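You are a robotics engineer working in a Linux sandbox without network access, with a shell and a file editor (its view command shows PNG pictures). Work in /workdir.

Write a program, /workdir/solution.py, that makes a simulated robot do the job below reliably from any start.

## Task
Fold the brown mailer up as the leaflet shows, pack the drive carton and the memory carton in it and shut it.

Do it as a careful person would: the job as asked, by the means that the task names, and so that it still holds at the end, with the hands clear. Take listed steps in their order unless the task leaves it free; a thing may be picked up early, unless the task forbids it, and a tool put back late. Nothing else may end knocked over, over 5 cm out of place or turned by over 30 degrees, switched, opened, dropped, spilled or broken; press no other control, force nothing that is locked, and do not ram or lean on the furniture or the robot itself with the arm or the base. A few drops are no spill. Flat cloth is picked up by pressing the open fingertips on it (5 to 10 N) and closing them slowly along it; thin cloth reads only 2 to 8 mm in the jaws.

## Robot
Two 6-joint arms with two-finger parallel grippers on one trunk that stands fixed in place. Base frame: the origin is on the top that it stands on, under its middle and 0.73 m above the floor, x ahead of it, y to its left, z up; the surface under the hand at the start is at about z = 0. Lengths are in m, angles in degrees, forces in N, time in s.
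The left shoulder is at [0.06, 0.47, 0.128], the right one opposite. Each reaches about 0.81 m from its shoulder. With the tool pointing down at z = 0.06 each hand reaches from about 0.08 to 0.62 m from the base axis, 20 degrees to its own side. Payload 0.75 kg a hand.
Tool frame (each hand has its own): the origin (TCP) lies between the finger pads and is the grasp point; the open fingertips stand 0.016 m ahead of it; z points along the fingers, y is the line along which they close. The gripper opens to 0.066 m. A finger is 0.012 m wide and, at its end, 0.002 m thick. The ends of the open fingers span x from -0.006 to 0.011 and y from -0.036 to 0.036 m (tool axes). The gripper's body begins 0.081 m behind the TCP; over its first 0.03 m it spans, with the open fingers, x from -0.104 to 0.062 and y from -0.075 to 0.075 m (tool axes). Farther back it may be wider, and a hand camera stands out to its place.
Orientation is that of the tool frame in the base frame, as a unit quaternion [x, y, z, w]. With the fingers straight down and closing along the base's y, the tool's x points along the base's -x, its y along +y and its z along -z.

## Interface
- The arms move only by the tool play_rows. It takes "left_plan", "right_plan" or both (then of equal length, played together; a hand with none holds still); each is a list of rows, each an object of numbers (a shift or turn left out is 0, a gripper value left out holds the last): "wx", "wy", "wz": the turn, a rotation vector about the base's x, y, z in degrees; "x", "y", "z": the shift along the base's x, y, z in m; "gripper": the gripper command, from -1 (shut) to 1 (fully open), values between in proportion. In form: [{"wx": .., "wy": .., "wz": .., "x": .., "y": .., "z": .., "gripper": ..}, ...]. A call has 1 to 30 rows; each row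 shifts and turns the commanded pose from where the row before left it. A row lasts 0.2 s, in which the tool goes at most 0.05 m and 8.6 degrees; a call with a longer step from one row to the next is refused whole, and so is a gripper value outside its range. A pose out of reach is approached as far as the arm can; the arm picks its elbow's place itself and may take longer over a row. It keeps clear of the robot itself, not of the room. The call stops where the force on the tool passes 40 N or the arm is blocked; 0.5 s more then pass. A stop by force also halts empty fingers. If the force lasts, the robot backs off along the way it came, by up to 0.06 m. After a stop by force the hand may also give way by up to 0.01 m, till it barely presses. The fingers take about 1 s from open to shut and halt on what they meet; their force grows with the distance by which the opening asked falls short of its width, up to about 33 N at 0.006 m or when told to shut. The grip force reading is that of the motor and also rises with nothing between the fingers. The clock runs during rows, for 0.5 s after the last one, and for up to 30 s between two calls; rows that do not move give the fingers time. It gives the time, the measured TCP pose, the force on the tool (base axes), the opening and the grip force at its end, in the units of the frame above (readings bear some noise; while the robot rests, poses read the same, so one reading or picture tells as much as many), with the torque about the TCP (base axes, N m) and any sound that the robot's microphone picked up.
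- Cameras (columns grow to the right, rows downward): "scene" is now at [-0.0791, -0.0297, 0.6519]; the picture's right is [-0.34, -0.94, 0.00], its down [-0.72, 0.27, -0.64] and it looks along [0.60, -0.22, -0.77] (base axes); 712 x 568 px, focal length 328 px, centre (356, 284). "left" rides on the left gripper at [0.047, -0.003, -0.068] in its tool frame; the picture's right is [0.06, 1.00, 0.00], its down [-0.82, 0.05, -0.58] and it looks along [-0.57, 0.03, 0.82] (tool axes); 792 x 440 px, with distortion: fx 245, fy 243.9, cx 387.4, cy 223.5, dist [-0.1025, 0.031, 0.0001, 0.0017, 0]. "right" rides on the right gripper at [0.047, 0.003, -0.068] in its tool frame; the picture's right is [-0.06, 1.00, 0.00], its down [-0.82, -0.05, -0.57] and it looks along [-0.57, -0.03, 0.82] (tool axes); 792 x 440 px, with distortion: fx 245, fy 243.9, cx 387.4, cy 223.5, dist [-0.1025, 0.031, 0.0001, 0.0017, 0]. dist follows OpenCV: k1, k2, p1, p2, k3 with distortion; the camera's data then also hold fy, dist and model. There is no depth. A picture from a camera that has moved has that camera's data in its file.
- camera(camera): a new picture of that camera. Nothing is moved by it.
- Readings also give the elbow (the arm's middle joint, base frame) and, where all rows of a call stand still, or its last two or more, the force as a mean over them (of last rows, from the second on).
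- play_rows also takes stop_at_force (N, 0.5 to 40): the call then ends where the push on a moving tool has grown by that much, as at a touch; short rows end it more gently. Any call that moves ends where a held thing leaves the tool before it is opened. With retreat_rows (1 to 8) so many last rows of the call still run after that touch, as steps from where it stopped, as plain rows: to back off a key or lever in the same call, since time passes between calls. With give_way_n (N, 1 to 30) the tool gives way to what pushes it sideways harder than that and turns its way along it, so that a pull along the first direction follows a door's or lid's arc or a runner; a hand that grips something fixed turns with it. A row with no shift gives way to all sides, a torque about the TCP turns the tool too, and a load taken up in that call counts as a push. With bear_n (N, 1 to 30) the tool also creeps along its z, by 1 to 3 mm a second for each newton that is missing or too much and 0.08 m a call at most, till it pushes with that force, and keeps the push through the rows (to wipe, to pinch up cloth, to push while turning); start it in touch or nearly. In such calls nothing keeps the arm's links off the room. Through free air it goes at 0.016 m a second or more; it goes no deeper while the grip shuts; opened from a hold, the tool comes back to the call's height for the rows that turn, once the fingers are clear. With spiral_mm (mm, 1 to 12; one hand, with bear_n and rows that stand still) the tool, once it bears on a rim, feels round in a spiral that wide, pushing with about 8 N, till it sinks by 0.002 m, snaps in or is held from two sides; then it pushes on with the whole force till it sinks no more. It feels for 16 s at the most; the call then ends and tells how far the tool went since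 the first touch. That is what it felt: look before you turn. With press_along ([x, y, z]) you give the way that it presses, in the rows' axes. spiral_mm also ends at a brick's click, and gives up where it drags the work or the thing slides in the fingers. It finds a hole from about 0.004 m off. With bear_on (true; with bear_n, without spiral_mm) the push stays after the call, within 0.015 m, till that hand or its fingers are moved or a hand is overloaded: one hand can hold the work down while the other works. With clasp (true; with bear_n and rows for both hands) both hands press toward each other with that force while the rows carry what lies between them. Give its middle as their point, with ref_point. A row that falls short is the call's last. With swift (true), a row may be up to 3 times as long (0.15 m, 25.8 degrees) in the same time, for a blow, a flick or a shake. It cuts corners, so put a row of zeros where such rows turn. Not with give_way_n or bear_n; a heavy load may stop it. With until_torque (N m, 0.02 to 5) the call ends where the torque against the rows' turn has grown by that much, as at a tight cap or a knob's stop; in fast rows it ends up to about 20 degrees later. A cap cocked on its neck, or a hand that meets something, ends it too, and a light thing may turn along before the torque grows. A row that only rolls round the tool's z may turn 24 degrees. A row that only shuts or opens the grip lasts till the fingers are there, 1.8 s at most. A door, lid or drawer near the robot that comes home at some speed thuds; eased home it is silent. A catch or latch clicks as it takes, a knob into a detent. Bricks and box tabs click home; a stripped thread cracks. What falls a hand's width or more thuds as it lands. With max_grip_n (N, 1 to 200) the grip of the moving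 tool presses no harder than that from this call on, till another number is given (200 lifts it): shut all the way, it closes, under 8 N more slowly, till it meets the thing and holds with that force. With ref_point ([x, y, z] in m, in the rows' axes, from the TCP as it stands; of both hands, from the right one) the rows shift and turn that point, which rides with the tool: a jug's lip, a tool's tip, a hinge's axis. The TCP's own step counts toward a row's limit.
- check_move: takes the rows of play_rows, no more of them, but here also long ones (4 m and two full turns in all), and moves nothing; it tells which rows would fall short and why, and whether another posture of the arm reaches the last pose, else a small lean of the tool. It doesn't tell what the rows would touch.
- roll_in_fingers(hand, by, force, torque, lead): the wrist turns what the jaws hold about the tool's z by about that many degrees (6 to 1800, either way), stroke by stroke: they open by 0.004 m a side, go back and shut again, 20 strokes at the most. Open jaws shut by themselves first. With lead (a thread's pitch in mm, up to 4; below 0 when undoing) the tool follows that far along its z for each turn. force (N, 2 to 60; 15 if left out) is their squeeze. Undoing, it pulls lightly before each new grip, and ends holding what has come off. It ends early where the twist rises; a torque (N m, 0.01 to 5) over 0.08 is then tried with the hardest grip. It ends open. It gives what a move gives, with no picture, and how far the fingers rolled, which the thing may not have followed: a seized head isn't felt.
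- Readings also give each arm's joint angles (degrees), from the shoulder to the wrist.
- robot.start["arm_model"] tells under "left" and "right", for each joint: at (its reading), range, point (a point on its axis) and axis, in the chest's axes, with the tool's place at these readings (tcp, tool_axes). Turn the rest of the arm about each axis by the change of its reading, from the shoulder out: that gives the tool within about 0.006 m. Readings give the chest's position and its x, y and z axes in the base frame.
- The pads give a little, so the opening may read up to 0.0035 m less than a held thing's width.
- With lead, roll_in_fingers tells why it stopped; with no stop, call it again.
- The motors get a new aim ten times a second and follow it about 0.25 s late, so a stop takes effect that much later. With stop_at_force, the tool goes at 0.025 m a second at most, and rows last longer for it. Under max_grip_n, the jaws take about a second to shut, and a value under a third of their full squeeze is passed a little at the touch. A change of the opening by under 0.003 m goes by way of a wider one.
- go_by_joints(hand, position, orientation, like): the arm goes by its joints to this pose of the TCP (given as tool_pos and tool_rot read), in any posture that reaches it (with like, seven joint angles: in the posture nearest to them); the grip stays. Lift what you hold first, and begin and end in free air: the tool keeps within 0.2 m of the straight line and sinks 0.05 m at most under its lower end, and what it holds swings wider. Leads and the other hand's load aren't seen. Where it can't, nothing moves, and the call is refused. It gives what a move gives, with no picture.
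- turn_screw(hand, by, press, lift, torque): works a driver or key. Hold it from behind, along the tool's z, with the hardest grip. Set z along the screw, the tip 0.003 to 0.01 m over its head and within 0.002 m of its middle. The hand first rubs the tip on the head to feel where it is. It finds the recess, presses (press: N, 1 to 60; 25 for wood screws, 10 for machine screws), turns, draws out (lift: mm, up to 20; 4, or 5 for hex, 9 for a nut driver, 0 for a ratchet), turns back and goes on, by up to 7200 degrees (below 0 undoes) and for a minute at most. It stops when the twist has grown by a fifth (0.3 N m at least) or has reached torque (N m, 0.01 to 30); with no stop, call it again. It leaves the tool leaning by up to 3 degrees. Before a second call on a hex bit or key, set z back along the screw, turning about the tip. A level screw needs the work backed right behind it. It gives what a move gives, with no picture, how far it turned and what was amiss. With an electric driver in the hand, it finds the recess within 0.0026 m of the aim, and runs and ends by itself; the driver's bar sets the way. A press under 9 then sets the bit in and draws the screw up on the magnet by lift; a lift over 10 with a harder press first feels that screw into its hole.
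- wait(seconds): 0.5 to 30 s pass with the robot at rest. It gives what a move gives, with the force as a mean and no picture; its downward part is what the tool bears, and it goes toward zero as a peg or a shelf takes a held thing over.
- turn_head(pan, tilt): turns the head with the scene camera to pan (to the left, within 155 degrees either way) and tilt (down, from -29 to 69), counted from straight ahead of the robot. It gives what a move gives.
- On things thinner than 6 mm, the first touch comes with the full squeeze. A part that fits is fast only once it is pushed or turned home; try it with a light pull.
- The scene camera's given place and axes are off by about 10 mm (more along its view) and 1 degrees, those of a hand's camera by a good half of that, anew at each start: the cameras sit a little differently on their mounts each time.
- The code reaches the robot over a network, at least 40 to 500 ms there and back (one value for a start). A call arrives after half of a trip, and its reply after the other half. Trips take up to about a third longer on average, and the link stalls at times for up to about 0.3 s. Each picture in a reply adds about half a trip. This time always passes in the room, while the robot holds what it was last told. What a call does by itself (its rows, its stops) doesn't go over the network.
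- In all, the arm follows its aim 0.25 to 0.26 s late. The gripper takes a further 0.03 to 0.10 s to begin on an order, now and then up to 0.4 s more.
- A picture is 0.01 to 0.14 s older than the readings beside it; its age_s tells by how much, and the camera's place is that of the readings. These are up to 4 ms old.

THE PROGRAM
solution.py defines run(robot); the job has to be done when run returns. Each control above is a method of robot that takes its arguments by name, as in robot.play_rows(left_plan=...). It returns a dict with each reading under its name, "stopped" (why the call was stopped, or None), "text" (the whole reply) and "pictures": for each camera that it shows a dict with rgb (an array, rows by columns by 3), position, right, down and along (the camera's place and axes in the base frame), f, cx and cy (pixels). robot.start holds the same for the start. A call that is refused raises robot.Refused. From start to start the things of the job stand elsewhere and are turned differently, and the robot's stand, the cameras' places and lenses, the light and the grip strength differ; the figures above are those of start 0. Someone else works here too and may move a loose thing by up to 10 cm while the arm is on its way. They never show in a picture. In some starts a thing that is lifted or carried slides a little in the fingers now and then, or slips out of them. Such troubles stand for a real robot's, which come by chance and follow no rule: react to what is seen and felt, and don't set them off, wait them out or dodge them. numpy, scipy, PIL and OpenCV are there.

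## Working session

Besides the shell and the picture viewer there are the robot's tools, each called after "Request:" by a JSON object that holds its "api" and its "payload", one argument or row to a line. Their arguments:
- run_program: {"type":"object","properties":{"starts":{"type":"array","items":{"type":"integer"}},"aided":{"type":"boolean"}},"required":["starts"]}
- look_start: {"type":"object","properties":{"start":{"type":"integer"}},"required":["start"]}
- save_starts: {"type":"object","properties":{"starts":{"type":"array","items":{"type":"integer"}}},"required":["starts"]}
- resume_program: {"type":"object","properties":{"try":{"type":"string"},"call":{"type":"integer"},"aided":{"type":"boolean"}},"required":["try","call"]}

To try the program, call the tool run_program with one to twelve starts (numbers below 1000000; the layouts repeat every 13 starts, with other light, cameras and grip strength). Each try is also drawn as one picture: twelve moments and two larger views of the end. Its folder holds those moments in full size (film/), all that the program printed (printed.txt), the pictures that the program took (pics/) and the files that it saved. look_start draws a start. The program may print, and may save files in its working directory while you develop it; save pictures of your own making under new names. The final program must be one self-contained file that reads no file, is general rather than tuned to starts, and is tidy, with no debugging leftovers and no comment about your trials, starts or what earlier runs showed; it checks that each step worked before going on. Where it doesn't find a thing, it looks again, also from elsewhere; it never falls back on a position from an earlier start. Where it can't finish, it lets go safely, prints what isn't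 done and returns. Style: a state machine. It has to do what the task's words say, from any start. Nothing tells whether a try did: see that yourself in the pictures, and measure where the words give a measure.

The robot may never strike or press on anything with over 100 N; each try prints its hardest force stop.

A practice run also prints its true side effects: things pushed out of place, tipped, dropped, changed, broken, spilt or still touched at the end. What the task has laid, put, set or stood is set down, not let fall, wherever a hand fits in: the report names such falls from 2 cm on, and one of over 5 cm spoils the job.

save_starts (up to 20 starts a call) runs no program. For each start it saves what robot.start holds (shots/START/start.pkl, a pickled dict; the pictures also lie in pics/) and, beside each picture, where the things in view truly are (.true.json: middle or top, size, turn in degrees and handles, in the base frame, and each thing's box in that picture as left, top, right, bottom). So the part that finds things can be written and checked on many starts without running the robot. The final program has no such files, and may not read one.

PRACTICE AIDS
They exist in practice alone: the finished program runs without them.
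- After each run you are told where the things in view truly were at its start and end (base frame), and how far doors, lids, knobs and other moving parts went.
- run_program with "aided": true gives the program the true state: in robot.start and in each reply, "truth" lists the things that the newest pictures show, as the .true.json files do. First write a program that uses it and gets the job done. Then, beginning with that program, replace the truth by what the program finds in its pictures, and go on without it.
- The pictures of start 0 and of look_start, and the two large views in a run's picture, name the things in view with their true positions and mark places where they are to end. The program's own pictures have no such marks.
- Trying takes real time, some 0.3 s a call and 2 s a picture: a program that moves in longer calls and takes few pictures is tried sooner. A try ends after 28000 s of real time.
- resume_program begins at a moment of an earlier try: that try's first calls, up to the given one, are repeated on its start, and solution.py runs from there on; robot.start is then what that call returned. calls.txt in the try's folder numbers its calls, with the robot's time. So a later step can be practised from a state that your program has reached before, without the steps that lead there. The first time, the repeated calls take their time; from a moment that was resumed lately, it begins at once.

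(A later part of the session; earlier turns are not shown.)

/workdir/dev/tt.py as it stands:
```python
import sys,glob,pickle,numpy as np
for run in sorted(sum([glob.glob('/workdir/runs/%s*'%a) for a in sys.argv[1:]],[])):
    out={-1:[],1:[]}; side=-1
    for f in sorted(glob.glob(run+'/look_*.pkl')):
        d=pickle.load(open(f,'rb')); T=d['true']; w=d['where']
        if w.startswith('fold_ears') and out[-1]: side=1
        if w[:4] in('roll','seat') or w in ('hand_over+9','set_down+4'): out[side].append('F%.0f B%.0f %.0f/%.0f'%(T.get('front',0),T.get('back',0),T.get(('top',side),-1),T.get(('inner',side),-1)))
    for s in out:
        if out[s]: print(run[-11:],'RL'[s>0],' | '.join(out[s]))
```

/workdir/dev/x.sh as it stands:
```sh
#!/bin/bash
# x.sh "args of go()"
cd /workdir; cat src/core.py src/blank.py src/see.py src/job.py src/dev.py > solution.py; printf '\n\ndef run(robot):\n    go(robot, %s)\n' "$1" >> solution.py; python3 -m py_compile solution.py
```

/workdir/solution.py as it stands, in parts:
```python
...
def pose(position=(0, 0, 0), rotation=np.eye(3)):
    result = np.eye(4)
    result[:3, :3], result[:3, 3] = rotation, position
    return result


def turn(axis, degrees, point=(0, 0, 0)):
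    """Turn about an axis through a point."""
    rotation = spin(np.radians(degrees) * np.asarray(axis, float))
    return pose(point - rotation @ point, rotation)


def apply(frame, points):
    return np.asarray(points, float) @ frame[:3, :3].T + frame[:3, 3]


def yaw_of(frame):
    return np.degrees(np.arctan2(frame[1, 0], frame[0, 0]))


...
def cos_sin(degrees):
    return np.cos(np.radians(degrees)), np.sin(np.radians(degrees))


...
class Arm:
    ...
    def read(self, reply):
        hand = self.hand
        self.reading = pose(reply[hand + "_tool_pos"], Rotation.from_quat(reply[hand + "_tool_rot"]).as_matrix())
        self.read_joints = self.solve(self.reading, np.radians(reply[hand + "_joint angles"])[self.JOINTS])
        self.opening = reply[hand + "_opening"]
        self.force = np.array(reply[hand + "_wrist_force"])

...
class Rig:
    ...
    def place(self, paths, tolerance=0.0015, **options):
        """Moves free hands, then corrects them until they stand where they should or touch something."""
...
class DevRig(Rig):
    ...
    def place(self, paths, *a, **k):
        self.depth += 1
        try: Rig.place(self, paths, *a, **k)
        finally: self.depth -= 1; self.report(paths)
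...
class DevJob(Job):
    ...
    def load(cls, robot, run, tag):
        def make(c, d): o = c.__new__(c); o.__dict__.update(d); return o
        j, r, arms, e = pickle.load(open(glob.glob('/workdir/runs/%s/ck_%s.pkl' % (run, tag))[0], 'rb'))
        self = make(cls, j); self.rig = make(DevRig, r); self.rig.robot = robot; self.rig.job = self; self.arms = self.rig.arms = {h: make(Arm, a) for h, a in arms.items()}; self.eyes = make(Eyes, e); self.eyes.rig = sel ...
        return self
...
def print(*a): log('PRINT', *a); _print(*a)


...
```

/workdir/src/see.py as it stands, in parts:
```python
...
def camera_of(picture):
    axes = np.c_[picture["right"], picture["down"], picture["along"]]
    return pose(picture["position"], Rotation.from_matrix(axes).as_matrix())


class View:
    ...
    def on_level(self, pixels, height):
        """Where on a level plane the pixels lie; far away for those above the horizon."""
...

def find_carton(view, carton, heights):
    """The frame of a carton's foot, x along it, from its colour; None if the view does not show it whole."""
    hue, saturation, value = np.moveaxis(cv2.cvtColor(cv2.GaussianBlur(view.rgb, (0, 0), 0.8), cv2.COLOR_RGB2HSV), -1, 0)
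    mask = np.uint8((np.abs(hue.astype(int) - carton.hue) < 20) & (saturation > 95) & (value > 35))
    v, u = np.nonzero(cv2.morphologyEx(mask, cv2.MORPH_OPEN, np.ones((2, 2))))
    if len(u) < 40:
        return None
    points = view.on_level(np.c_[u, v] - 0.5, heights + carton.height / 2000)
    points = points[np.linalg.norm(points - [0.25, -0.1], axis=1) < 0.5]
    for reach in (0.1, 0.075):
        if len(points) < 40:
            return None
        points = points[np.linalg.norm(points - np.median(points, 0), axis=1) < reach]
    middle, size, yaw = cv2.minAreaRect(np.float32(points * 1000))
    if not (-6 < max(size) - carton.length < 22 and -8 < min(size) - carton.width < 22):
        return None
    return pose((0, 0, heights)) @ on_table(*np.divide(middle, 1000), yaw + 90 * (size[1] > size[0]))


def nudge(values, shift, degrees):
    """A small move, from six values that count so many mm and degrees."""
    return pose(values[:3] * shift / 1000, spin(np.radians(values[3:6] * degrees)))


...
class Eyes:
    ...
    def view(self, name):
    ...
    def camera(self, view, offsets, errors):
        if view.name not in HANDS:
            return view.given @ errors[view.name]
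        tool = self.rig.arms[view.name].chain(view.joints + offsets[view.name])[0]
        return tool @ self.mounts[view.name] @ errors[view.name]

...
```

```bash
cd /workdir; grep -v '^[0-9]* mv survey' runs/087_start11/log.txt | cut -c1-230 | awk '/== raise_front/{p=1} /== fold_ears/{p=0} p' | head -30; ls runs/087_start7; grep -n -i "reach" runs/087_start7/calls.txt | cut -c1-600 | head
```

```text
53 == raise_front clock 133
55 mv raise_front+9 L[107 131  24] e[ 2 -1  0] F[-12   7   2] o66.2 R[ -2 -13  21] e[-2  2  1] F[11 16 -5] o0.1
56 mv raise_front+11 R[  2 -15   4] e[ 2  5 19] F[ 1  2 13] o0.1
57 mv raise_front+12 L[89 75 22] e[ 2  2 -4] F[-8 12  8] o66.2
58 mv raise_front+13 L[ 86 100   7] e[-2 -1 -3] F[ 14 -13   0] o1.9/32
59 mv raise_front+15 L[ 53 100  30] e[ 1  4 -1] F[6 2 5] o2.0/33
60 mv raise_front+16 L[69 99 26] e[ 1  3 -5] F[  0   6 -10] o2.2/32
61 mv raise_front+17 L[69 94 30] e[ 1 -3 -1] F[ 0  0 -9] o30.2
62 mv raise_front+18 L[ 38 102  95] e[-1 -5  1] F[  1   0 -10] o29.8
63 mv raise_front+19 R[  1 -26  43] e[ 1 -1  3] F[ -1   0 -10] o0.1
64 mv raise_front+20 L[ 81 131 120] e[1 1 0] F[-10  11  -4] o29.8 R[ -38 -191  137] e[ 2 -1  7] F[10 13  0] o0.1
65 look raise_front+21 fit 1.08 (261 60 y8.9 t0 l0 r0) err [0 0 0] [0 0 0] F=43/44 l.fe=43/45
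65 == grip_front clock 167
69 mv grip_front+4 L[86 68 62] e[0 1 0] F[ 5 -7 -4] o65.8
70 look grip_front+4 fit 1.06 (261 60 y8.9 t0 l0 r0) err [0 1 0] [0 0 0]
71 mv grip_front+5 L[85 43 25] e[-1 -2  7] F[-7 12  4] o65.8
72 mv grip_front+6 L[62 41 34] e[ 5 -4 18] F[ 11 -10   6] o2.0/33
73 look grip_front+8 fit 1.06 (265 60 y9.2 t0 l0 r0) err [0 1 0] [0 0 0] F=91/90
73 == raise_back clock 182
74 mv raise_back+3 L[149  16  34] e[-4 -9 18] r[-1  0  0] F[-12   9  13] o1.8/33
75 look raise_back+4 fit 1.13 (351 54 y3.9 t1 l0 r-0) err [-1  0  0] [ 0 -1  0] F=88/90
77 mv raise_back+6 R[-114  -79   17] e[ 0  1 -3] F[ 2 13 -8] o0.1
78 mv raise_back+7 R[-111  -79    8] e[ 1  3 20] F[-5 -4 24] o0.1
79 mv raise_back+8 L[ 28  53 107] e[7 2 3] r[-1  0  1] F[ 16 -10  -4] o2.1/33
80 mv raise_back+9 L[ 40  47 106] e[14 -4 15] r[-3  0  1] F[12 -5 -1] o2.6/33
81 mv raise_back+10 L[84 47  5] e[26 -4 -1] r[-2 -1  3] F[23  8 -4] o2.7/33
82 mv raise_back+11 R[  38 -232   87] e[ 2 -2  1] F[-4 14 -4] o0.1
83 mv raise_back+13 L[57 42 76] e[12 -9 15] r[-5  1  2] F[ 9 -4  2] o2.5/33
84 mv raise_back+14 L[  12   42 -135] e[12 -8 -7] r[ 1 -1  2] F[5 9 6] o1.9/33
85 mv raise_back+15 L[ 32  44 -90] e[19 -7  8] r[ 0 -1  2] F[ 6 12 19] o2.2/33
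calls.txt
ck_0.pkl
ck_101.pkl
ck_109.pkl
ck_113.pkl
ck_22.pkl
ck_36.pkl
ck_54.pkl
ck_65.pkl
ck_70.pkl
ck_85.pkl
film
film.png
log.txt
look_023.pkl
look_026.pkl
look_029.pkl
look_033.pkl
look_036.pkl
look_040.pkl
look_046.pkl
look_048.pkl
look_054.pkl
look_065.pkl
look_067.pkl
look_070.pkl
look_072.pkl
look_085.pkl
look_100.pkl
look_105.pkl
look_109.pkl
look_113.pkl
pics
printed.txt
solution.py
```

```bash
cd /workdir; for s in 3 6; do echo "--- $s"; tail -22 runs/087_start$s/log.txt | cut -c1-200; done; python3 dev/tt.py 087
```

```text
--- 3
200 == pack clock 447
201 mv pack+3 L[ 26 296 191] e[1 1 1] F[ 1  0 -8] o54.8 R[  37 -273  191] e[1 1 1] F[10  8  4] o54.5
202 look pack+4 fit 1.24 (255 -10 y-1.1 t0 l0 r0) err [1 1 0] [0 0 0]
207 mv pack+7 R[  34 -424  134] e[0 0 0] F[-4  1 -6] o65.6
212 mv pack+7 R[  33 -418   65] e[-1  1  1] F[12  3  1] o65.6
217 mv pack+11 R[  36 -419   34] e[2 0 0] F[-5 -2  3] o65.6
218 mv pack+12 R[  32 -420   10] e[-2  0  0] F[2 2 8] o65.6
219 mv pack+13 R[  32 -420   10] e[-3  0  0] F[ 0  1 11] o52.3
220 mv pack+17 R[  45 -147  120] e[ 5  3 -5] F[ -9 -14  -6] o52.3
224 mv pack+18 R[15 31 84] e[0 1 2] F[-1 -3 -8] o52.3
225 look pack+18 fit 1.22 (255 -10 y-1.2 t0 l0 r0) err [1 1 0] [0 0 0]
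226 mv pack+20 R[14 30 47] e[-1  0  7] F[2 5 6] o52.3
228 mv pack+21 R[14 30 13] e[1 0 1] F[-2 -8  5] o52.3
229 mv pack+22 R[13 30 10] e[ 0  0 -2] F[-3 -5  4] o60.4
230 mv pack+23 R[ 33  31 109] e[ 3  1 -1] F[-12 -24  -7] o60.4
231 look pack+24 fit 1.25 (253 -10 y-1.1 t0 l0 r0) err [0 1 0] [0 0 0]
232 mv pack+25 R[  36 -170  153] e[-4  0  3] F[ 8 13  4] o60.4
232 == pack clock 491
233 mv pack+3 L[ 25 296 181] e[-2  1 -9] F[-1 -1  6] o54.8 R[  36 -275  193] e[-2 -1  3] F[11  9  6] o60.4
234 look pack+4 fit 1.26 (255 -10 y-1.2 t0 l0 r0) err [2 1 0] [0 0 0]
PRINT pack: the memory carton is not seen
235 == end clock 493
--- 6
176 == pack clock 415
177 mv pack+3 L[ 23 291 187] e[ 1  0 -3] F[-9  5 -7] o54.8 R[  31 -279  192] e[2 0 2] F[9 9 2] o55.3
178 look pack+4 fit 1.29 (259 -6 y-0.7 t0 l0 r0) err [1 0 0] [0 0 0]
183 mv pack+7 R[  -3 -406  133] e[-2  1 -1] F[12  5  4] o66.1
188 mv pack+7 R[   5 -406   67] e[2 1 3] F[-5 -1 -5] o66.1
193 mv pack+11 R[  12 -406   37] e[4 1 3] F[-4  0 -6] o66.1
194 mv pack+12 R[   2 -409    8] e[-6 -2 -2] F[0 1 8] o66.1
195 mv pack+13 R[   1 -409    7] e[-6 -2 -3] F[ 0 -1 11] o52.2
196 mv pack+17 R[  45 -146  117] e[ 5  4 -8] F[ -8 -12  -4] o52.2
200 mv pack+18 R[16 30 82] e[1 0 0] F[ 8 15 -3] o52.2
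201 look pack+18 fit 1.28 (260 -6 y-0.9 t0 l0 r0) err [1 0 0] [0 0 0]
202 mv pack+20 R[14 32 50] e[-1  2 10] F[1 1 5] o52.2
206 mv pack+21 R[16 32 16] e[3 2 4] F[ -8 -18  -1] o52.2
207 mv pack+22 R[16 32 17] e[3 2 5] F[2 7 2] o60.1
208 mv pack+23 R[ 31  33 108] e[ 1  3 -2] F[-12 -23  -6] o60.1
209 look pack+24 fit 1.28 (259 -6 y-0.7 t0 l0 r0) err [0 0 0] [0 0 0]
210 mv pack+25 R[  34 -177  144] e[-6 -7 -6] F[ 8 13  2] o60.1
210 == pack clock 461
211 mv pack+3 L[ 19 292 189] e[-3  1 -1] F[10 -7  4] o54.8 R[  30 -276  192] e[1 3 2] F[9 9 1] o60.1
212 look pack+4 fit 1.29 (260 -6 y-0.7 t0 l0 r0) err [1 0 0] [0 0 0]
PRINT pack: the memory carton is not seen
213 == end clock 462
087_start10 R F89 B89 4/3 | F89 B90 82/9 | F89 B90 98/43 | F87 B91 74/107 | F87 B91 82/99
087_start10 L F84 B0 4/3 | F0 B91 72/10 | F0 B91 88/31 | F0 B91 69/110
/087_start3 R F86 B91 5/3 | F86 B91 74/10 | F87 B91 99/26 | F85 B90 82/98 | F85 B90 83/97
/087_start3 L F0 B89 5/3 | F0 B90 75/10 | F0 B90 88/33 | F0 B90 69/109
/087_start6 R F84 B90 3/2 | F85 B90 72/10 | F85 B90 96/27 | F84 B90 69/109 | F85 B89 81/100
/087_start6 L F0 B89 5/3 | F0 B89 76/10 | F0 B89 88/32 | F0 B90 74/105
```

```bash
cd /workdir; cat dev/lg.sh; for k in 'align\+19' 'align\+20' 'lift_ear\+13' 'look lift_ear\+19' 'raise_front\+9 ' 'raise_front\+12' 'raise_front\+13' 'grip_front\+5' 'grip_front\+6'; do echo "## $k"; for d in runs/087_*; do grep -E "$k" $d/log.txt | cut -c1-150 | sed "s/^/${d#runs/087_} /" | sed 's/ mv [a-z_+0-9]*//'; done; done
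```

```text
#!/bin/bash
# lg.sh [regex] [run prefix]
r=${2:-$(ls /workdir/runs | tail -1 | cut -c1-3)}
for d in /workdir/runs/${r}*; do echo "#### $(basename $d)"; grep -E "${1:-.}" $d/log.txt | sed -E 's/  */ /g; s/\[ /[/g'; grep -A22 Traceback $d/printed.txt | tail -8; done
## align\+19
start10 28 L[ -3 142   5] e[-3  2  9] F[-2  5 28] o0.0 R[  -1 -140    5] e[-1  0 12] F[ 0 -2 22] o0.0
start10 34 L[ -3 143   4] e[-3  3  5] F[-2  9 37] o0.0 R[   1 -140    4] e[ 1  0 12] F[-2 -3 29] o0.0
start11 27 L[ -4 141   5] e[-4  1  8] F[-6  3 34] o0.0 R[   1 -140    5] e[ 1  0 10] F[-1 -4 31] o0.1
start11 32 L[ -1 143   5] e[-1  3  6] F[-3  3 33] o0.0 R[   0 -140    5] e[ 0  0 12] F[ 0 -1 19] o0.1
start2 27 L[ -3 140   8] e[-3  0 12] F[-5  4 36] o0.1 R[  -2 -142    5] e[-2 -2 11] F[-3 -5 29] o0.1
start2 32 !! align+19 stopped in row 6 (left hand): the force on the tool passed its limit at 47 N  [] [-1.9  1.1  0.3] [-4.  -6.5 -0.5]
start2 33 L[ -1 140   6] e[ 1 -3 -1] F[ 0  8 34] o0.2 R[   4 -136    5] e[ 4  4 12] F[-12 -14   9] o0.1
start3 27 L[ -2 141   5] e[-2  1  8] F[-3  7 33] o0.0 R[   0 -140    4] e[ 0  0 12] F[ 1 -2 23] o0.1
start4 27 L[ -2 142   5] e[-2  2  6] F[-4  9 34] o0.0 R[   0 -141    5] e[ 0 -1 11] F[-1 -3 29] o0.1
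start6 27 L[  2 143   5] e[2 3 7] F[ 3  6 34] o0.0 R[  -2 -140    4] e[-2  0 12] F[-3 -4 26] o0.0
start7 27 L[ -2 140   3] e[-2  0  7] F[-1  4 26] o0.0 R[  -2 -141    6] e[-2 -1 13] F[-5 -6 30] o0.1
start7 34 L[  0 143   4] e[0 3 5] F[-1  7 30] o0.0 R[  -2 -138    5] e[-2  2 12] F[-4 -3 28] o0.1
start9 29 L[  0 145   4] e[0 5 5] F[ 0 10 39] o0.2 R[  -2 -140    6] e[-2  0 13] F[-3 -4 30] o0.0
## align\+20
start10 29 L[-141  140   30] e[ 0 -1  5] F[  0   0 -11] o0.0 R[ -31 -114   26] e[0 2 1] F[-1 -2 -9] o0.0
start10 35 L[-43 134  26] e[-2 -1  1] F[  0   0 -10] o0.0 R[ -21 -143   21] e[-1  1 -4] F[-1 -2 -9] o0.0
start11 28 L[-100   92   28] e[ 1 -3  3] F[ -1   0 -12] o0.0 R[  90 -115   16] e[ 3 -2 -9] F[ -1  -2 -10] o0.1
start11 33 L[-66 119  26] e[-1 -2  1] F[  0   0 -11] o0.0 R[   2 -151   27] e[0 0 2] F[ -1  -2 -10] o0.1
start2 28 L[-155  102   29] e[-1 -2  4] F[  2  -1 -10] o0.1 R[  12 -125   20] e[-1 -3 -5] F[-1 -1 -9] o0.1
start2 34 !! align+20 stopped in row 3 (left hand): the force on the tool passed its limit at 51 N  [] [-3.2 17.  33.2] [ -6.5 -12.6  -0.7]
start2 35 L[-31 127  17] e[ 2  1 -8] F[  0   0 -11] o0.2 R[  -6 -149   25] e[6 5 0] F[ -1  -1 -10] o0.1
start3 28 L[-63 208  26] e[-1  0  1] F[ -1   0 -11] o0.0 R[-85 -71  25] e[1 0 0] F[ -1  -2 -10] o0.1
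start4 28 !! align+20 stopped in row 5 (left hand): the force on the tool passed its limit at 40 N  [] [ 1.5 -3.1 -1.3] [6.3 3.1 1.2]
start4 29 !! align+20 stopped in row 4 (left hand): the force on the tool passed its limit at 40 N  [] [-0.1 -2.6  0.1] [5.  2.5 2.6]
start4 30 !! align+20 stopped in row 4 (left hand): the force on the tool passed its limit at 40 N  [] [-2.8  3.6  2.1] [-3.3 -6.3  0.4]
start6 28 L[ 89 154  26] e[1 0 1] F[ -1   0 -10] o0.0 R[-50 -92  21] e[-3  0 -4] F[  1   0 -10] o0.0
start7 28 L[-82 209  28] e[ 0 -2  3] F[ 1  1 -9] o0.0 R[-67 -68  21] e[-2  0 -4] F[ 0  0 -9] o0.1
start7 35 L[-20 148  25] e[0 0 0] F[  2   1 -11] o0.0 R[ -28 -130   23] e[-1  2 -2] F[  1   0 -10] o0.1
start9 30 !! align+20 stopped in row 3 (left hand): the force on the tool passed its limit at 46 N  [] [  8.4 -10.4   3. ] [-4.1 -6.8 -1.1]
start9 31 !! align+20 stopped in row 4 (left hand): the force on the tool passed its limit at 40 N  [] [ 7.2 -6.9  5.5] [-1.9 -4.   0.2]
start9 32 !! align+20 stopped in row 4 (left hand): the force on the tool passed its limit at 40 N  [] [ 4.1 -4.5  7.1] [-2.9 -6.1 -1.1]
## lift_ear\+13
start10 44 L[ 93 127  15] e[-1  1  9] F[ 4  2 28] o64.2 R[-32  50   3] e[ 1  5 18] F[ 2  2 20] o0.0
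start10 53 L[ 94 126  15] e[0 0 9] F[ 5 -1 25] o64.4 R[-34  48   4] e[-1  3 19] F[-3 -2 15] o0.0
start11 39 L[ 93 128  16] e[-1  2 10] F[ 5  2 28] o64.6 R[-31  52   4] e[ 2  7 19] F[ 3  4 19] o0.1
start11 48 L[ 94 126  16] e[ 0  0 10] F[ 5 -1 28] o64.4 R[-32  51   4] e[ 1  6 19] F[ 1  3 11] o0.1
start2 44 L[ 95 127  18] e[ 1  1 12] F[ 4  3 33] o64.2 R[-32  50   4] e[ 1  5 19] F[ 3  5 20] o0.1
start2 52 L[ 93 127  19] e[-1  1 13] F[ 0  8 35] o63.6 R[-33  50   4] e[ 0  5 19] F[ 1  1 15] o0.1
start3 34 L[ 94 128  15] e[0 2 9] F[-2 10 27] o64.2 R[-31  53   6] e[ 2  8 21] F[ 4  4 20] o0.1
start3 42 L[ 94 128  15] e[0 1 9] F[-2 11 26] o64.0 R[-32  50   6] e[ 1  5 21] F[ 4  4 16] o0.1
start3 51 L[ 93 128  15] e[-1  2 10] F[-10  18  24] o64.2 R[-33  50   6] e[ 0  5 21] F[ 2  3 19] o0.1
start3 60 L[ 95 127  15] e[1 1 9] F[ 3  0 25] o63.7 R[-31  49   6] e[ 2  4 21] F[ 3  3 18] o0.1
start6 34 L[ 94 127  14] e[0 1 8] F[ 3  9 33] o64.7 R[-31  52   3] e[ 2  7 18] F[ 2  1 18] o0.0
start7 41 L[ 93 126  13] e[-1  0  7] F[ 1  6 24] o65.0 R[-32  51   3] e[ 1  6 18] F[ 2  1 19] o0.1
start7 49 L[ 93 126  13] e[-1  0  7] F[ 1  4 24] o65.1 R[-33  48   3] e[ 0  3 18] F[ 2  1 15] o0.1
## look lift_ear\+19
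start10 49 look lift_ear+19 fit 1.17 (259 64 y12.6 t0 l0 r0) err [0 0 0] [0 0 0] l.fe=6/1
start10 58 look lift_ear+19 fit 1.16 (259 63 y11.4 t0 l0 r0) err [0 0 0] [0 0 0] l.fe=34/36
start11 44 look lift_ear+19 fit 1.07 (263 65 y9.1 t0 l0 r0) err [0 0 0] [ 0  0 -1] l.fe=1/-0
start11 53 look lift_ear+19 fit 1.08 (261 60 y7.4 t0 l0 r0) err [0 0 0] [0 0 0] l.fe=33/35
start2 49 look lift_ear+19 fit 1.12 (257 54 y15.2 t0 l0 r0) err [0 0 0] [0 0 0] l.fe=0/-1
start2 57 look lift_ear+19 fit 1.11 (254 52 y14.6 t0 l0 r0) err [ 0 -1  0] [0 0 0] l.fe=30/27
start3 39 look lift_ear+19 fit 1.06 (264 65 y15.2 t0 l0 r0) err [1 1 0] [0 0 0] l.fe=1/-2
start3 47 look lift_ear+19 fit 1.07 (264 63 y14.1 t0 l0 r0) err [0 1 0] [0 0 0] l.fe=-0/-2
start3 56 look lift_ear+19 fit 1.06 (265 60 y13.2 t0 l0 r0) err [0 1 0] [0 0 0] l.fe=0/-1
start3 65 look lift_ear+19 fit 1.04 (265 59 y13.6 t0 l0 r0) err [0 1 0] [0 0 0] l.fe=29/26
start6 39 look lift_ear+19 fit 1.12 (251 61 y16.7 t0 l0 r0) err [0 0 0] [0 0 0] l.fe=23/25
start7 46 look lift_ear+19 fit 1.04 (259 64 y15.1 t0 l0 r0) err [0 0 0] [0 0 0] l.fe=4/1
start7 54 look lift_ear+19 fit 1.06 (258 59 y13.5 t0 l0 r0) err [0 0 0] [0 0 0] l.fe=33/33
## raise_front\+9 
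start10 60 L[106 130  24] e[ 1 -1  0] F[-10   7   2] o65.9 R[ -1 -16  21] e[-1 -1  1] F[11 14 -6] o0.0
start11 55 L[107 131  24] e[ 2 -1  0] F[-12   7   2] o66.2 R[ -2 -13  21] e[-2  2  1] F[11 16 -5] o0.1
start2 61 L[107 132  27] e[2 1 3] F[ 1 14 21] o65.4 R[ -3 -16  18] e[-3 -1 -2] F[2 2 6] o0.1
start3 69 L[105 133  23] e[ 0  1 -1] F[1 2 7] o65.6 R[ -1 -16  19] e[-1 -1 -1] F[3 2 5] o0.1
start6 40 L[106 132  23] e[ 1  1 -1] F[3 0 6] o66.1 R[ -3 -16  20] e[-3 -1  0] F[14 12 -7] o0.0
start7 55 L[103 132  24] e[-2  1  0] F[3 0 6] o65.8 R[ -2 -15  20] e[-2  0  0] F[11 13 -6] o0.1
## raise_front\+12
start10 62 L[88 75 24] e[ 1  2 -2] F[-8 11  2] o65.9
start11 57 L[89 75 22] e[ 2  2 -4] F[-8 12  8] o66.2
start2 63 !! raise_front+12 stopped in row 3 (left hand): the force on the tool passed its limit at 40 N  [] [-6.1 11.8 14.2] [-3.8 -5.9 -0.9]
start2 64 !! raise_front+12 stopped in row 3 (left hand): the force on the tool passed its limit at 45 N  [] [-6.  12.1 11.4] [-4.2 -6.4 -1.3]
start2 65 !! raise_front+12 stopped in row 4 (left hand): the force on the tool passed its limit at 45 N  [] [-2.  -0.1 -1.2] [-4.4 -6.8  0.1]
start3 71 L[90 76 24] e[ 3  3 -2] F[-9 15  4] o66.2
start6 42 L[91 75 25] e[ 4  1 -1] F[-8 15  3] o66.1
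start7 57 L[91 74 25] e[ 4  1 -1] F[-9 13  2] o65.8
## raise_front\+13
start10 63 L[ 87 100   8] e[-1  0 -2] F[ 11 -11   0] o2.1/26
start11 58 L[ 86 100   7] e[-2 -1 -3] F[ 14 -13   0] o1.9/32
start3 72 L[ 93 100  10] e[5 0 0] F[ 16 -10   0] o2.2/22
start6 43 L[ 89 101  10] e[1 1 0] F[11 -9 -1] o1.6/33
start7 58 L[ 89 101   9] e[ 1  0 -1] F[ 12 -10   0] o2.0/30
## grip_front\+5
start10 76 L[86 45 20] e[0 0 2] F[-4  7  3] o65.8
start11 71 L[85 43 25] e[-1 -2  7] F[-7 12  4] o65.8
start3 83 L[86 45 20] e[0 0 2] F[-6 11  3] o65.6
start6 55 L[86 41 20] e[ 0 -4  2] F[-4 10  4] o65.8
start7 68 L[86 45 18] e[0 0 0] F[-6 11  2] o66.1
## grip_front\+6
start10 77 L[62 45 26] e[ 5  0 10] F[ 9 -9  5] o2.3/26
start11 72 L[62 41 34] e[ 5 -4 18] F[ 11 -10   6] o2.0/33
start3 84 L[58 45 21] e[1 0 5] F[  9 -12   0] o2.1/23
start6 56 L[63 40 30] e[ 6 -5 14] F[10 -8  8] o1.8/33
start7 69 L[58 45 18] e[1 0 2] F[  8 -12   0] o2.1/30
```

```bash
cd /workdir; for d in runs/08[5-7]_*; do grep -E 'lift_ear\+(14|15|19) ' $d/log.txt | sed -E 's/^[0-9]+ (mv|look) lift_ear\+[0-9]+//; s/fit.*\] l/l/; s/  */ /g; s/\[ /[/g' | paste - - - | sed "s/^/${d#runs/} /" | cut -c1-170; done
```

```text
085_start10  L[86 120 14] e[21 12 5] F[21 6 2] o65.9	 L[79 104 57] e[19 6 6] F[10 9 -1] o65.9	 l.fe=21/23
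085_start12  L[90 118 13] e[25 10 5] F[25 8 10] o66.2	 L[83 104 56] e[23 5 4] F[11 10 -1] o66.1	 l.fe=20/18
085_start2  L[89 118 17] e[24 10 9] F[24 5 8] o66.1	 L[60 97 52] e[1 -1 0] F[1 0 -9] o66.0	 l.fe=-0/0
085_start2  L[86 117 17] e[20 10 8] F[19 6 12] o65.9	 L[60 99 48] e[1 1 -3] F[0 -1 -9] o65.9	 l.fe=0/-1
085_start2  L[88 119 18] e[23 12 9] F[21 7 14] o66.3	 L[63 97 48] e[3 0 -4] F[1 1 -9] o66.3	 l.fe=6/4
085_start2  L[88 119 18] e[22 12 9] F[23 8 12] o66.0	 L[70 100 50] e[10 2 -1] F[6 2 -8] o66.0	 l.fe=35/32
085_start3  L[87 117 15] e[22 8 6] F[26 3 6] o65.7	 L[59 100 50] e[0 1 -1] F[0 1 -9] o65.6	 l.fe=-0/-1
085_start3  L[86 118 15] e[21 9 6] F[22 6 6] o66.2	 L[60 97 52] e[1 -2 0] F[-1 1 -10] o65.2	 l.fe=-0/-1
085_start3  L[86 117 15] e[21 8 6] F[22 5 10] o66.3	 L[77 103 55] e[18 4 3] F[11 7 -4] o66.3	 l.fe=17/16
085_start3  L[84 116 15] e[19 8 6] F[19 5 10] o66.0	 L[71 101 51] e[12 2 0] F[7 3 -9] o66.0	 fit 1.06 (261 56 y14.5 t0 l0 r0) err [1 1 0] [0 0 0] F=3/0 l.fe=33/33
085_start5  L[89 122 15] e[24 14 6] F[27 7 10] o66.1	 L[81 106 58] e[22 8 6] F[14 10 0] o66.0	 l.fe=21/23
085_start7  L[87 117 12] e[22 9 4] F[25 4 8] o66.3	 L[60 97 51] e[0 -1 -1] F[-1 2 -9] o66.2	 l.fe=0/-0
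085_start7  L[85 117 13] e[19 9 4] F[22 3 1] o66.2	 L[61 98 50] e[1 0 -1] F[-1 1 -9] o66.1	 l.fe=2/1
085_start7  L[87 118 13] e[21 10 4] F[24 5 9] o66.0	 L[66 99 49] e[7 1 -2] F[4 3 -8] o65.9	 l.fe=31/32
085_start9  L[87 122 14] e[23 13 5] F[26 12 12] o65.8	 L[77 104 56] e[19 5 4] F[14 9 0] o65.7	 l.fe=18/21
086_start1  L[89 121 14] e[23 14 5] F[23 8 10] o65.8	 L[82 106 55] e[22 9 3] F[12 9 -3] o65.8	 l.fe=20/22
086_start10  L[86 120 15] e[21 12 6] F[25 5 5] o66.0	 L[60 98 52] e[0 0 0] F[0 1 -10] o65.9	 l.fe=0/-1
086_start10  L[86 119 14] e[20 11 6] F[21 4 9] o65.9	 L[62 99 49] e[2 1 -2] F[0 1 -8] o65.9	 l.fe=1/1
086_start10  L[87 120 14] e[21 13 5] F[23 8 9] o66.2	 L[72 102 54] e[13 4 3] F[2 4 -8] o66.1	 l.fe=32/36
086_start4  L[89 119 15] e[23 12 6] F[26 6 9] o66.4	 L[81 105 58] e[21 7 6] F[10 11 -1] o66.3	 l.fe=20/22
086_start5  L[89 118 15] e[24 9 7] F[25 8 7] o66.1	 L[80 103 55] e[21 5 4] F[13 10 -2] o66.0	 l.fe=19/22
087_start10  L[87 120 14] e[22 13 5] F[23 7 10] o65.9	 L[60 97 55] e[0 0 0] F[0 1 -9] o65.8	 l.fe=6/1
087_start10  L[87 120 15] e[21 12 6] F[25 8 8] o66.0	 L[69 99 55] e[9 2 1] F[6 2 -7] o65.9	 l.fe=34/36
087_start11  L[88 119 14] e[21 12 6] F[26 4 6] o66.0	 L[63 95 53] e[2 -2 -2] F[0 0 -10] o65.9	 l.fe=1/-0
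087_start11  L[87 120 15] e[21 13 6] F[23 6 9] o66.2	 L[68 100 53] e[7 4 -1] F[3 3 -6] o66.2	 l.fe=33/35
087_start2  L[89 119 18] e[25 11 9] F[25 7 12] o66.1	 L[60 100 52] e[0 2 -2] F[-1 0 -10] o66.0	 l.fe=0/-1
087_start2  L[88 119 18] e[23 10 9] F[18 12 14] o66.1	 L[80 100 58] e[20 2 4] F[12 5 -3] o66.1	 l.fe=30/27
087_start3  L[89 115 15] e[24 7 6] F[27 2 8] o66.3	 L[61 97 54] e[1 -1 -1] F[0 2 -9] o66.2	 l.fe=1/-2
087_start3  L[87 116 15] e[22 8 6] F[21 5 5] o66.0	 L[63 96 53] e[2 -1 -1] F[0 1 -9] o66.0	 l.fe=-0/-2
087_start3  L[88 118 15] e[23 10 6] F[23 7 8] o66.3	 L[62 95 54] e[2 -2 -1] F[0 1 -10] o66.2	 l.fe=0/-1
087_start3  L[87 120 15] e[22 12 6] F[25 2 6] o65.8	 L[77 104 59] e[17 6 4] F[11 4 -6] o65.8	 l.fe=29/26
087_start6  L[89 120 14] e[25 11 5] F[21 10 15] o66.2	 L[82 102 58] e[22 3 4] F[13 10 1] o66.1	 l.fe=23/25
087_start7  L[87 118 13] e[22 10 4] F[25 4 7] o66.1	 L[62 98 55] e[2 0 0] F[0 1 -9] o66.0	 l.fe=4/1
087_start7  L[85 117 13] e[20 9 4] F[22 5 9] o65.8	 L[67 98 53] e[7 0 -2] F[5 2 -8] o65.8	 l.fe=33/33
```

```bash
cd /workdir; ls runs/087_start3/pics | tail -4; ls runs/087_start6/pics | tail -3; python3 - <<'E'
import cv2, glob, numpy as np
ims=[]
for r in ('087_start3','087_start6'):
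    f=sorted(glob.glob('/workdir/runs/%s/pics/*scene.png'%r))[-1]; im=cv2.imread(f); ims.append(im)
cv2.imwrite('/workdir/pics/a.png', np.hstack(ims))
E
```

```text
258_scene.json
258_scene.png
259_scene.json
259_scene.png
235_scene.png
236_scene.json
236_scene.png
```

View /workdir/pics/a.png

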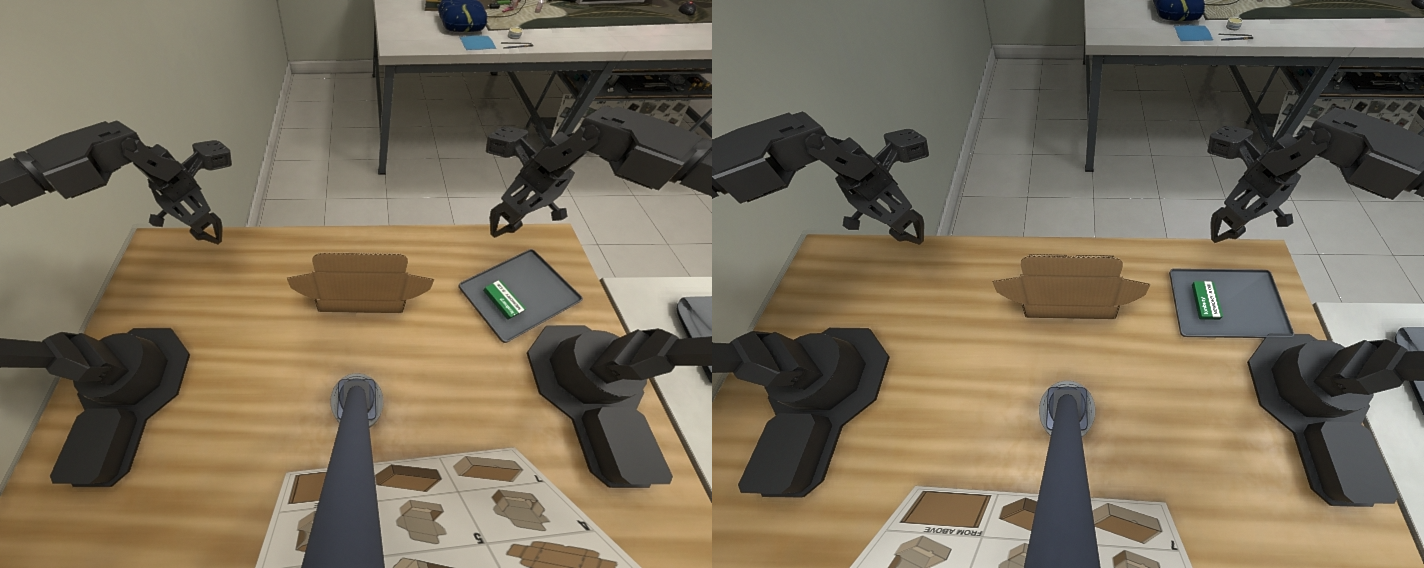

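```bash
cd /workdir; ls runs/087_start10/pics/*right.png | tail -6; python3 - <<'E'
import cv2, glob, numpy as np
fs=sorted(glob.glob('/workdir/runs/087_start10/pics/*right.png'))[-4:]
ims=[cv2.imread(f) for f in fs]
top=np.vstack([np.hstack(ims[:2]),np.hstack(ims[2:])])
z=[]
for r,(x,y) in (('087_start3',(505,298)),('087_start6',(495,300))):
    im=cv2.imread(sorted(glob.glob('/workdir/runs/%s/pics/*scene.png'%r))[-1]); z.append(cv2.resize(im[y-33:y+33,x-66:x+66],None,fx=6,fy=6,interpolation=cv2.INTER_CUBIC))
cv2.imwrite('/workdir/pics/a.png', np.vstack([top,np.hstack(z)]))
E
```

```text
runs/087_start10/pics/026_right.png
runs/087_start10/pics/128_right.png
runs/087_start10/pics/237_right.png
runs/087_start10/pics/242_right.png
runs/087_start10/pics/272_right.png
runs/087_start10/pics/277_right.png
```

View /workdir/pics/a.png

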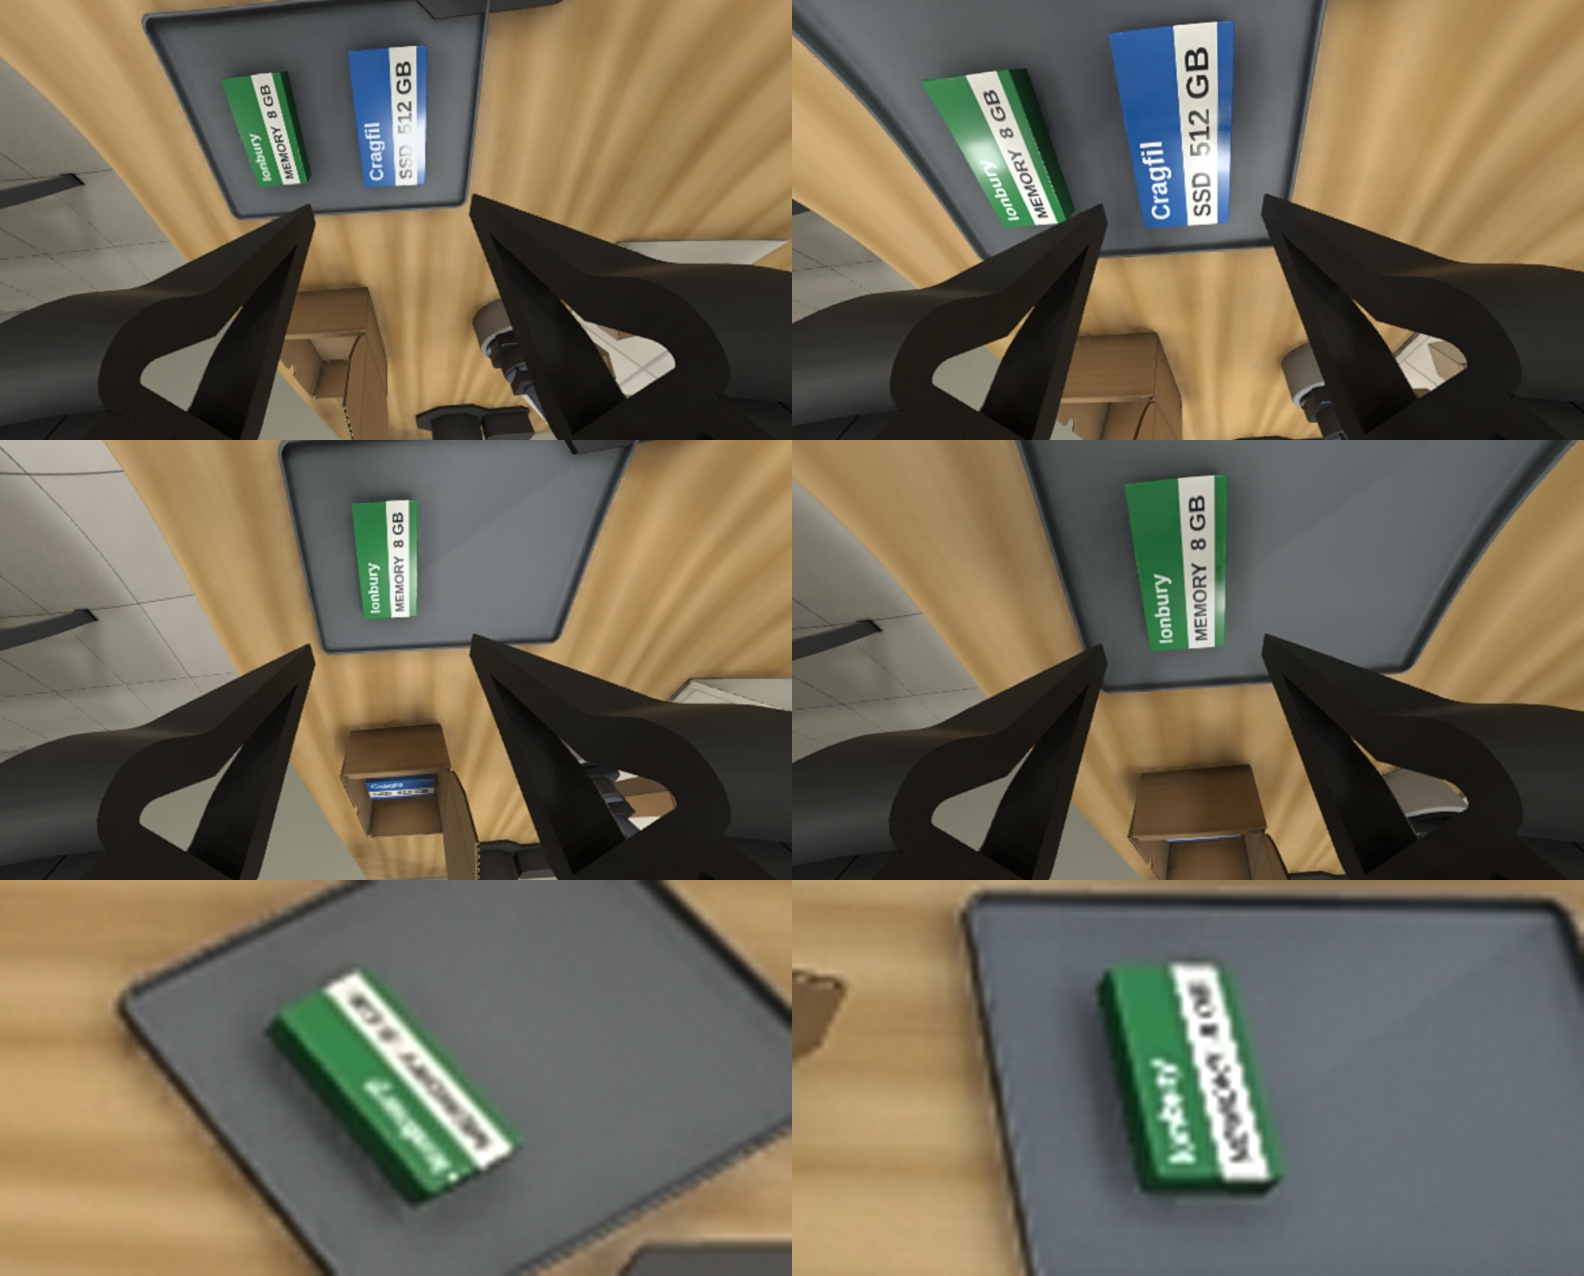

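```bash
cd /workdir; python3 - <<'E'
import re
s=open('src/see.py').read()
a=s.index('def find_carton'); b=s.index('def nudge')
s=s[:a]+'''def carton_pixels(view, carton):
    """The pixels (u, v) of the largest patch in a carton's colour, with those of its white label."""
    hue, saturation, value = np.moveaxis(cv2.cvtColor(cv2.GaussianBlur(view.rgb, (0, 0), 0.7), cv2.COLOR_RGB2HSV), -1, 0)
    tinted = np.abs(hue.astype(int) - carton.hue) < 20
    colour = cv2.morphologyEx(np.uint8(tinted & (saturation > 100) & (value > 25)), cv2.MORPH_OPEN, np.ones((2, 2)), anchor=(0, 0))
    white = (saturation < 100) & (value > 0.8 * np.percentile(value, 85))
    _, patches = cv2.connectedComponents(cv2.morphologyEx(colour | white, cv2.MORPH_CLOSE, np.ones((5, 5))))
    v, u = np.nonzero(colour)
    on_table = np.linalg.norm(view.on_level(np.c_[u, v] + 0.0, 0) - [0.25, -0.1], axis=1) < 0.5
    counts = np.bincount(patches[v, u][on_table], minlength=1)
    v, u = np.nonzero((patches == counts.argmax()) & (counts.max() > 40))
    return np.c_[u, v] + 0.0


def find_carton(view, carton, level):
    """The frame of a carton's foot, x along it, from its outline; None if the view does not show it whole."""
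    pixels, top, eye = carton_pixels(view, carton), level + carton.height / 1000, view.camera[:3, 3]
    if not len(pixels):
        return None
    points = view.on_level(pixels, top) * 1000
    ways = np.transpose(cos_sin(np.arange(0, 360, 7.5)))
    reach = (points @ ways.T).max(0)
    corners = np.array([(x, y, 0) for x in (-0.5, 0.5) for y in (-0.5, 0.5)]) * [carton.length, carton.width, 0]

    def misses(place):
        upper = apply(turn(Z, place[2]), corners)[:, :2] + place[:2]
        lower = upper + (1000 * eye[:2] - upper) * (top - level) / (eye[2] - level)
        return (np.r_[upper, lower] @ ways.T).max(0) - reach

    middle, size, yaw = cv2.minAreaRect(np.float32(points))
    fit = least_squares(misses, (*middle, yaw + 90 * (size[1] > size[0])), loss="soft_l1")
    if np.abs(fit.fun).mean() > 4:
        return None
    return pose((0, 0, level)) @ on_table(*fit.x[:2] / 1000, fit.x[2])


'''+s[b:]
s=s.replace('''    on_table = np.linalg.norm(view.on_level(np.c_[u, v] + 0.0, 0) - [0.25, -0.1], axis=1) < 0.5
    counts = np.bincount(patches[v, u][on_table], minlength=1)''','''    near = np.linalg.norm(view.on_level(np.c_[u, v] + 0.0, 0) - [0.25, -0.1], axis=1) < 0.5 if len(u) else []
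    counts = np.bincount(patches[v, u][near], minlength=1)''')
open('src/see.py','w').write(s)
E
dev/x.sh ""; cat > dev/fc.py <<'E'
import sys, glob, json, os; sys.path.insert(0,'/workdir'); os.chdir('/tmp')
import solution as S, numpy as np, cv2
class V(S.View):
    def __init__(s,f):
        j=json.load(open(f[:-4]+'.json')); j['rgb']=cv2.imread(f)[...,::-1].copy(); s.picture=j; s.rgb=j['rgb']; s.camera=S.camera_of(j)
last=[]
ls=S.least_squares
def spy(*a,**k):
    r=ls(*a,**k); last.append(r); return r
S.least_squares=spy
fs=sorted(glob.glob('/workdir/shots/*/pics/*scene.png'))
for d in sorted(glob.glob('/workdir/runs/08[5-9]*')):
    p=sorted(glob.glob(d+'/pics/*scene.png')); fs+=p[-1:]
    fs+=[f for f in sorted(glob.glob(d+'/pics/*right.png')) if int(os.path.basename(f)[:3])>185]
for f in fs:
    v=V(f); out=[]
    for c in S.CARTONS:
        last.clear(); p=S.find_carton(v,c,.004)
        out.append('%-22s'%('none' if p is None else '%.0f %.0f %.0f'%(p[0,3]*1e3,p[1,3]*1e3,S.yaw_of(p)%180))+('m%.1f a%.1f'%(last[0].fun.mean(),np.abs(last[0].fun).mean()) if last else '-'))
    t=''
    if os.path.exists(f[:-4]+'.true.json'):
        T=json.load(open(f[:-4]+'.true.json')); T=T if isinstance(T,list) else T.get('things',T)
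        t=[(np.round(np.array(x['centre'][:2])*1e3).astype(int).tolist(),round(x['yaw']%180)) for x in T if 'carton' in x['name']]
    print(f[9:].replace('/pics',''),*out,t,sep=' | ')
E
python3 dev/fc.py 2>&1 | cut -c1-170
```

```text
shots/0/000_scene.png | 243 -300 53           m2.7 a2.8 | none                  m5.9 a5.9 | [([239, -296], 52), ([318, -357], 52)]
shots/1/000_scene.png | 224 -309 46           m-0.0 a0.8 | 297 -381 46           m2.2 a2.5 | [([230, -295], 46), ([302, -365], 46)]
shots/10/000_scene.png | 135 -307 86           m0.3 a1.0 | 237 -313 88           m1.9 a2.0 | [([140, -302], 86), ([240, -309], 86)]
shots/11/000_scene.png | 241 -284 30           m3.5 a3.5 | none                  m7.0 a7.0 | [([230, -284], 30), ([280, -371], 30)]
shots/12/000_scene.png | 259 -305 90           m2.9 a2.9 | none                  m4.8 a4.8 | [([262, -320], 93), ([162, -324], 93)]
shots/2/000_scene.png | 328 -414 103          m1.4 a1.4 | 228 -437 105          m3.5 a3.5 | [([316, -419], 103), ([218, -441], 103)]
shots/3/000_scene.png | 275 -446 24           m3.1 a3.3 | 228 -354 23           m3.6 a3.7 | [([272, -437], 27), ([228, -347], 27)]
shots/4/000_scene.png | 231 -295 28           m3.8 a3.8 | none                  m6.6 a6.6 | [([236, -300], 26), ([280, -390], 26)]
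shots/5/000_scene.png | 311 -378 165          m2.8 a2.8 | none                  m6.6 a6.6 | [([312, -380], 166), ([288, -477], 166)]
shots/6/000_scene.png | 238 -412 179          m1.5 a1.5 | 238 -309 0            m3.8 a3.8 | [([238, -410], 0), ([238, -310], 0)]
shots/7/000_scene.png | 247 -383 42           m2.8 a2.9 | none                  m5.3 a5.5 | [([237, -361], 42), ([305, -435], 42)]
shots/8/000_scene.png | 318 -394 81           m3.8 a3.9 | none                  m4.9 a5.0 | [([315, -391], 81), ([216, -375], 81)]
shots/9/000_scene.png | 291 -297 155          m1.1 a1.2 | 247 -390 157          m2.4 a2.4 | [([278, -294], 156), ([237, -386], 156)]
runs/085_start10/139_scene.png | 129 -317 89           m2.7 a3.1 | none                  m7.8 a7.8 | 
runs/085_start11/057_scene.png | 234 -277 30           m3.7 a3.7 | none                  m7.1 a7.1 | 
runs/085_start12/346_scene.png | none                  - | none                  - | 
runs/085_start12/230_right.png | 269 -309 95           m0.9 a0.9 | 174 -319 98           m2.8 a2.8 | 
runs/085_start12/233_right.png | 267 -311 95           m2.8 a2.8 | none                  m4.7 a4.7 | 
runs/085_start12/261_right.png | none                  m4.3 a4.4 | 165 -311 95           m1.2 a1.2 | 
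runs/085_start12/264_right.png | none                  - | 164 -317 95           m1.4 a1.4 | 
runs/085_start2/093_scene.png | none                  m17.6 a17.6 | none                  m4.4 a4.4 | 
runs/085_start3/204_scene.png | 281 -450 25           m2.8 a3.0 | 234 -358 24           m3.2 a3.3 | 
runs/085_start5/199_scene.png | none                  m10.3 a10.3 | none                  - | 
runs/085_start7/222_scene.png | none                  m12.7 a12.7 | none                  - | 
runs/085_start9/211_scene.png | none                  m34.4 a34.4 | none                  m12.5 a12.5 | 
runs/086_start1/269_scene.png | none                  m24.7 a24.7 | none                  m18.9 a18.9 | 
runs/086_start1/186_right.png | none                  - | none                  - | 
runs/086_start10/295_scene.png | none                  m-266.8 a266.8 | none                  - | 
runs/086_start10/187_right.png | none                  - | none                  - | 
runs/086_start10/190_right.png | none                  - | none                  m28.1 a28.4 | 
runs/086_start10/193_right.png | none                  - | none                  m24.2 a24.6 | 
runs/086_start10/196_right.png | none                  - | none                  - | 
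runs/086_start10/199_right.png | none                  - | none                  - | 
runs/086_start4/273_scene.png | none                  m26.9 a26.9 | none                  m21.8 a21.8 | 
runs/086_start4/187_right.png | none                  - | none                  - | 
runs/086_start5/268_scene.png | 306 -374 165          m3.2 a3.2 | none                  m5.4 a5.4 | 
runs/086_start9/036_scene.png | 284 -292 156          m1.4 a1.5 | 240 -384 156          m2.6 a2.6 | 
runs/087_start10/343_scene.png | none                  - | none                  - | 
runs/087_start10/237_right.png | 150 -292 81           m1.4 a1.4 | 250 -306 81           m1.2 a1.2 | 
runs/087_start10/242_right.png | 145 -292 82           m2.0 a2.0 | 245 -305 81           m0.8 a0.8 | 
runs/087_start10/272_right.png | none                  m12.4 a12.4 | 248 -302 82           m1.9 a1.9 | 
runs/087_start10/277_right.png | none                  - | 244 -300 82           m2.2 a2.2 | 
runs/087_start11/127_scene.png | 234 -276 30           m3.5 a3.5 | none                  m6.5 a6.5 | 
runs/087_start2/069_scene.png | none                  m13.0 a13.0 | none                  m4.5 a4.5 | 
runs/087_start3/259_scene.png | none                  - | 234 -359 24           m3.0 a3.1 | 
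runs/087_start3/231_right.png | 278 -433 23           m0.6 a0.7 | 238 -340 24           m1.2 a1.2 | 
runs/087_start3/236_right.png | 277 -435 23           m1.2 a1.3 | 237 -341 25           m0.7 a0.9 | 
runs/087_start4/034_scene.png | 228 -293 24           m3.9 a3.9 | none                  m6.4 a6.4 | 
runs/087_start6/236_scene.png | none                  - | 237 -313 0            m3.2 a3.2 | 
runs/087_start6/206_right.png | 228 -397 178          m0.1 a0.3 | 233 -293 177          m-0.1 a0.3 | 
runs/087_start6/211_right.png | 236 -401 177          m3.7 a3.7 | 239 -296 177          m2.1 a2.2 | 
runs/087_start7/134_scene.png | 245 -380 42           m2.8 a2.9 | none                  m5.3 a5.4 | 
runs/087_start9/036_scene.png | 285 -292 156          m1.1 a1.3 | 240 -384 156          m2.2 a2.2 | 
```

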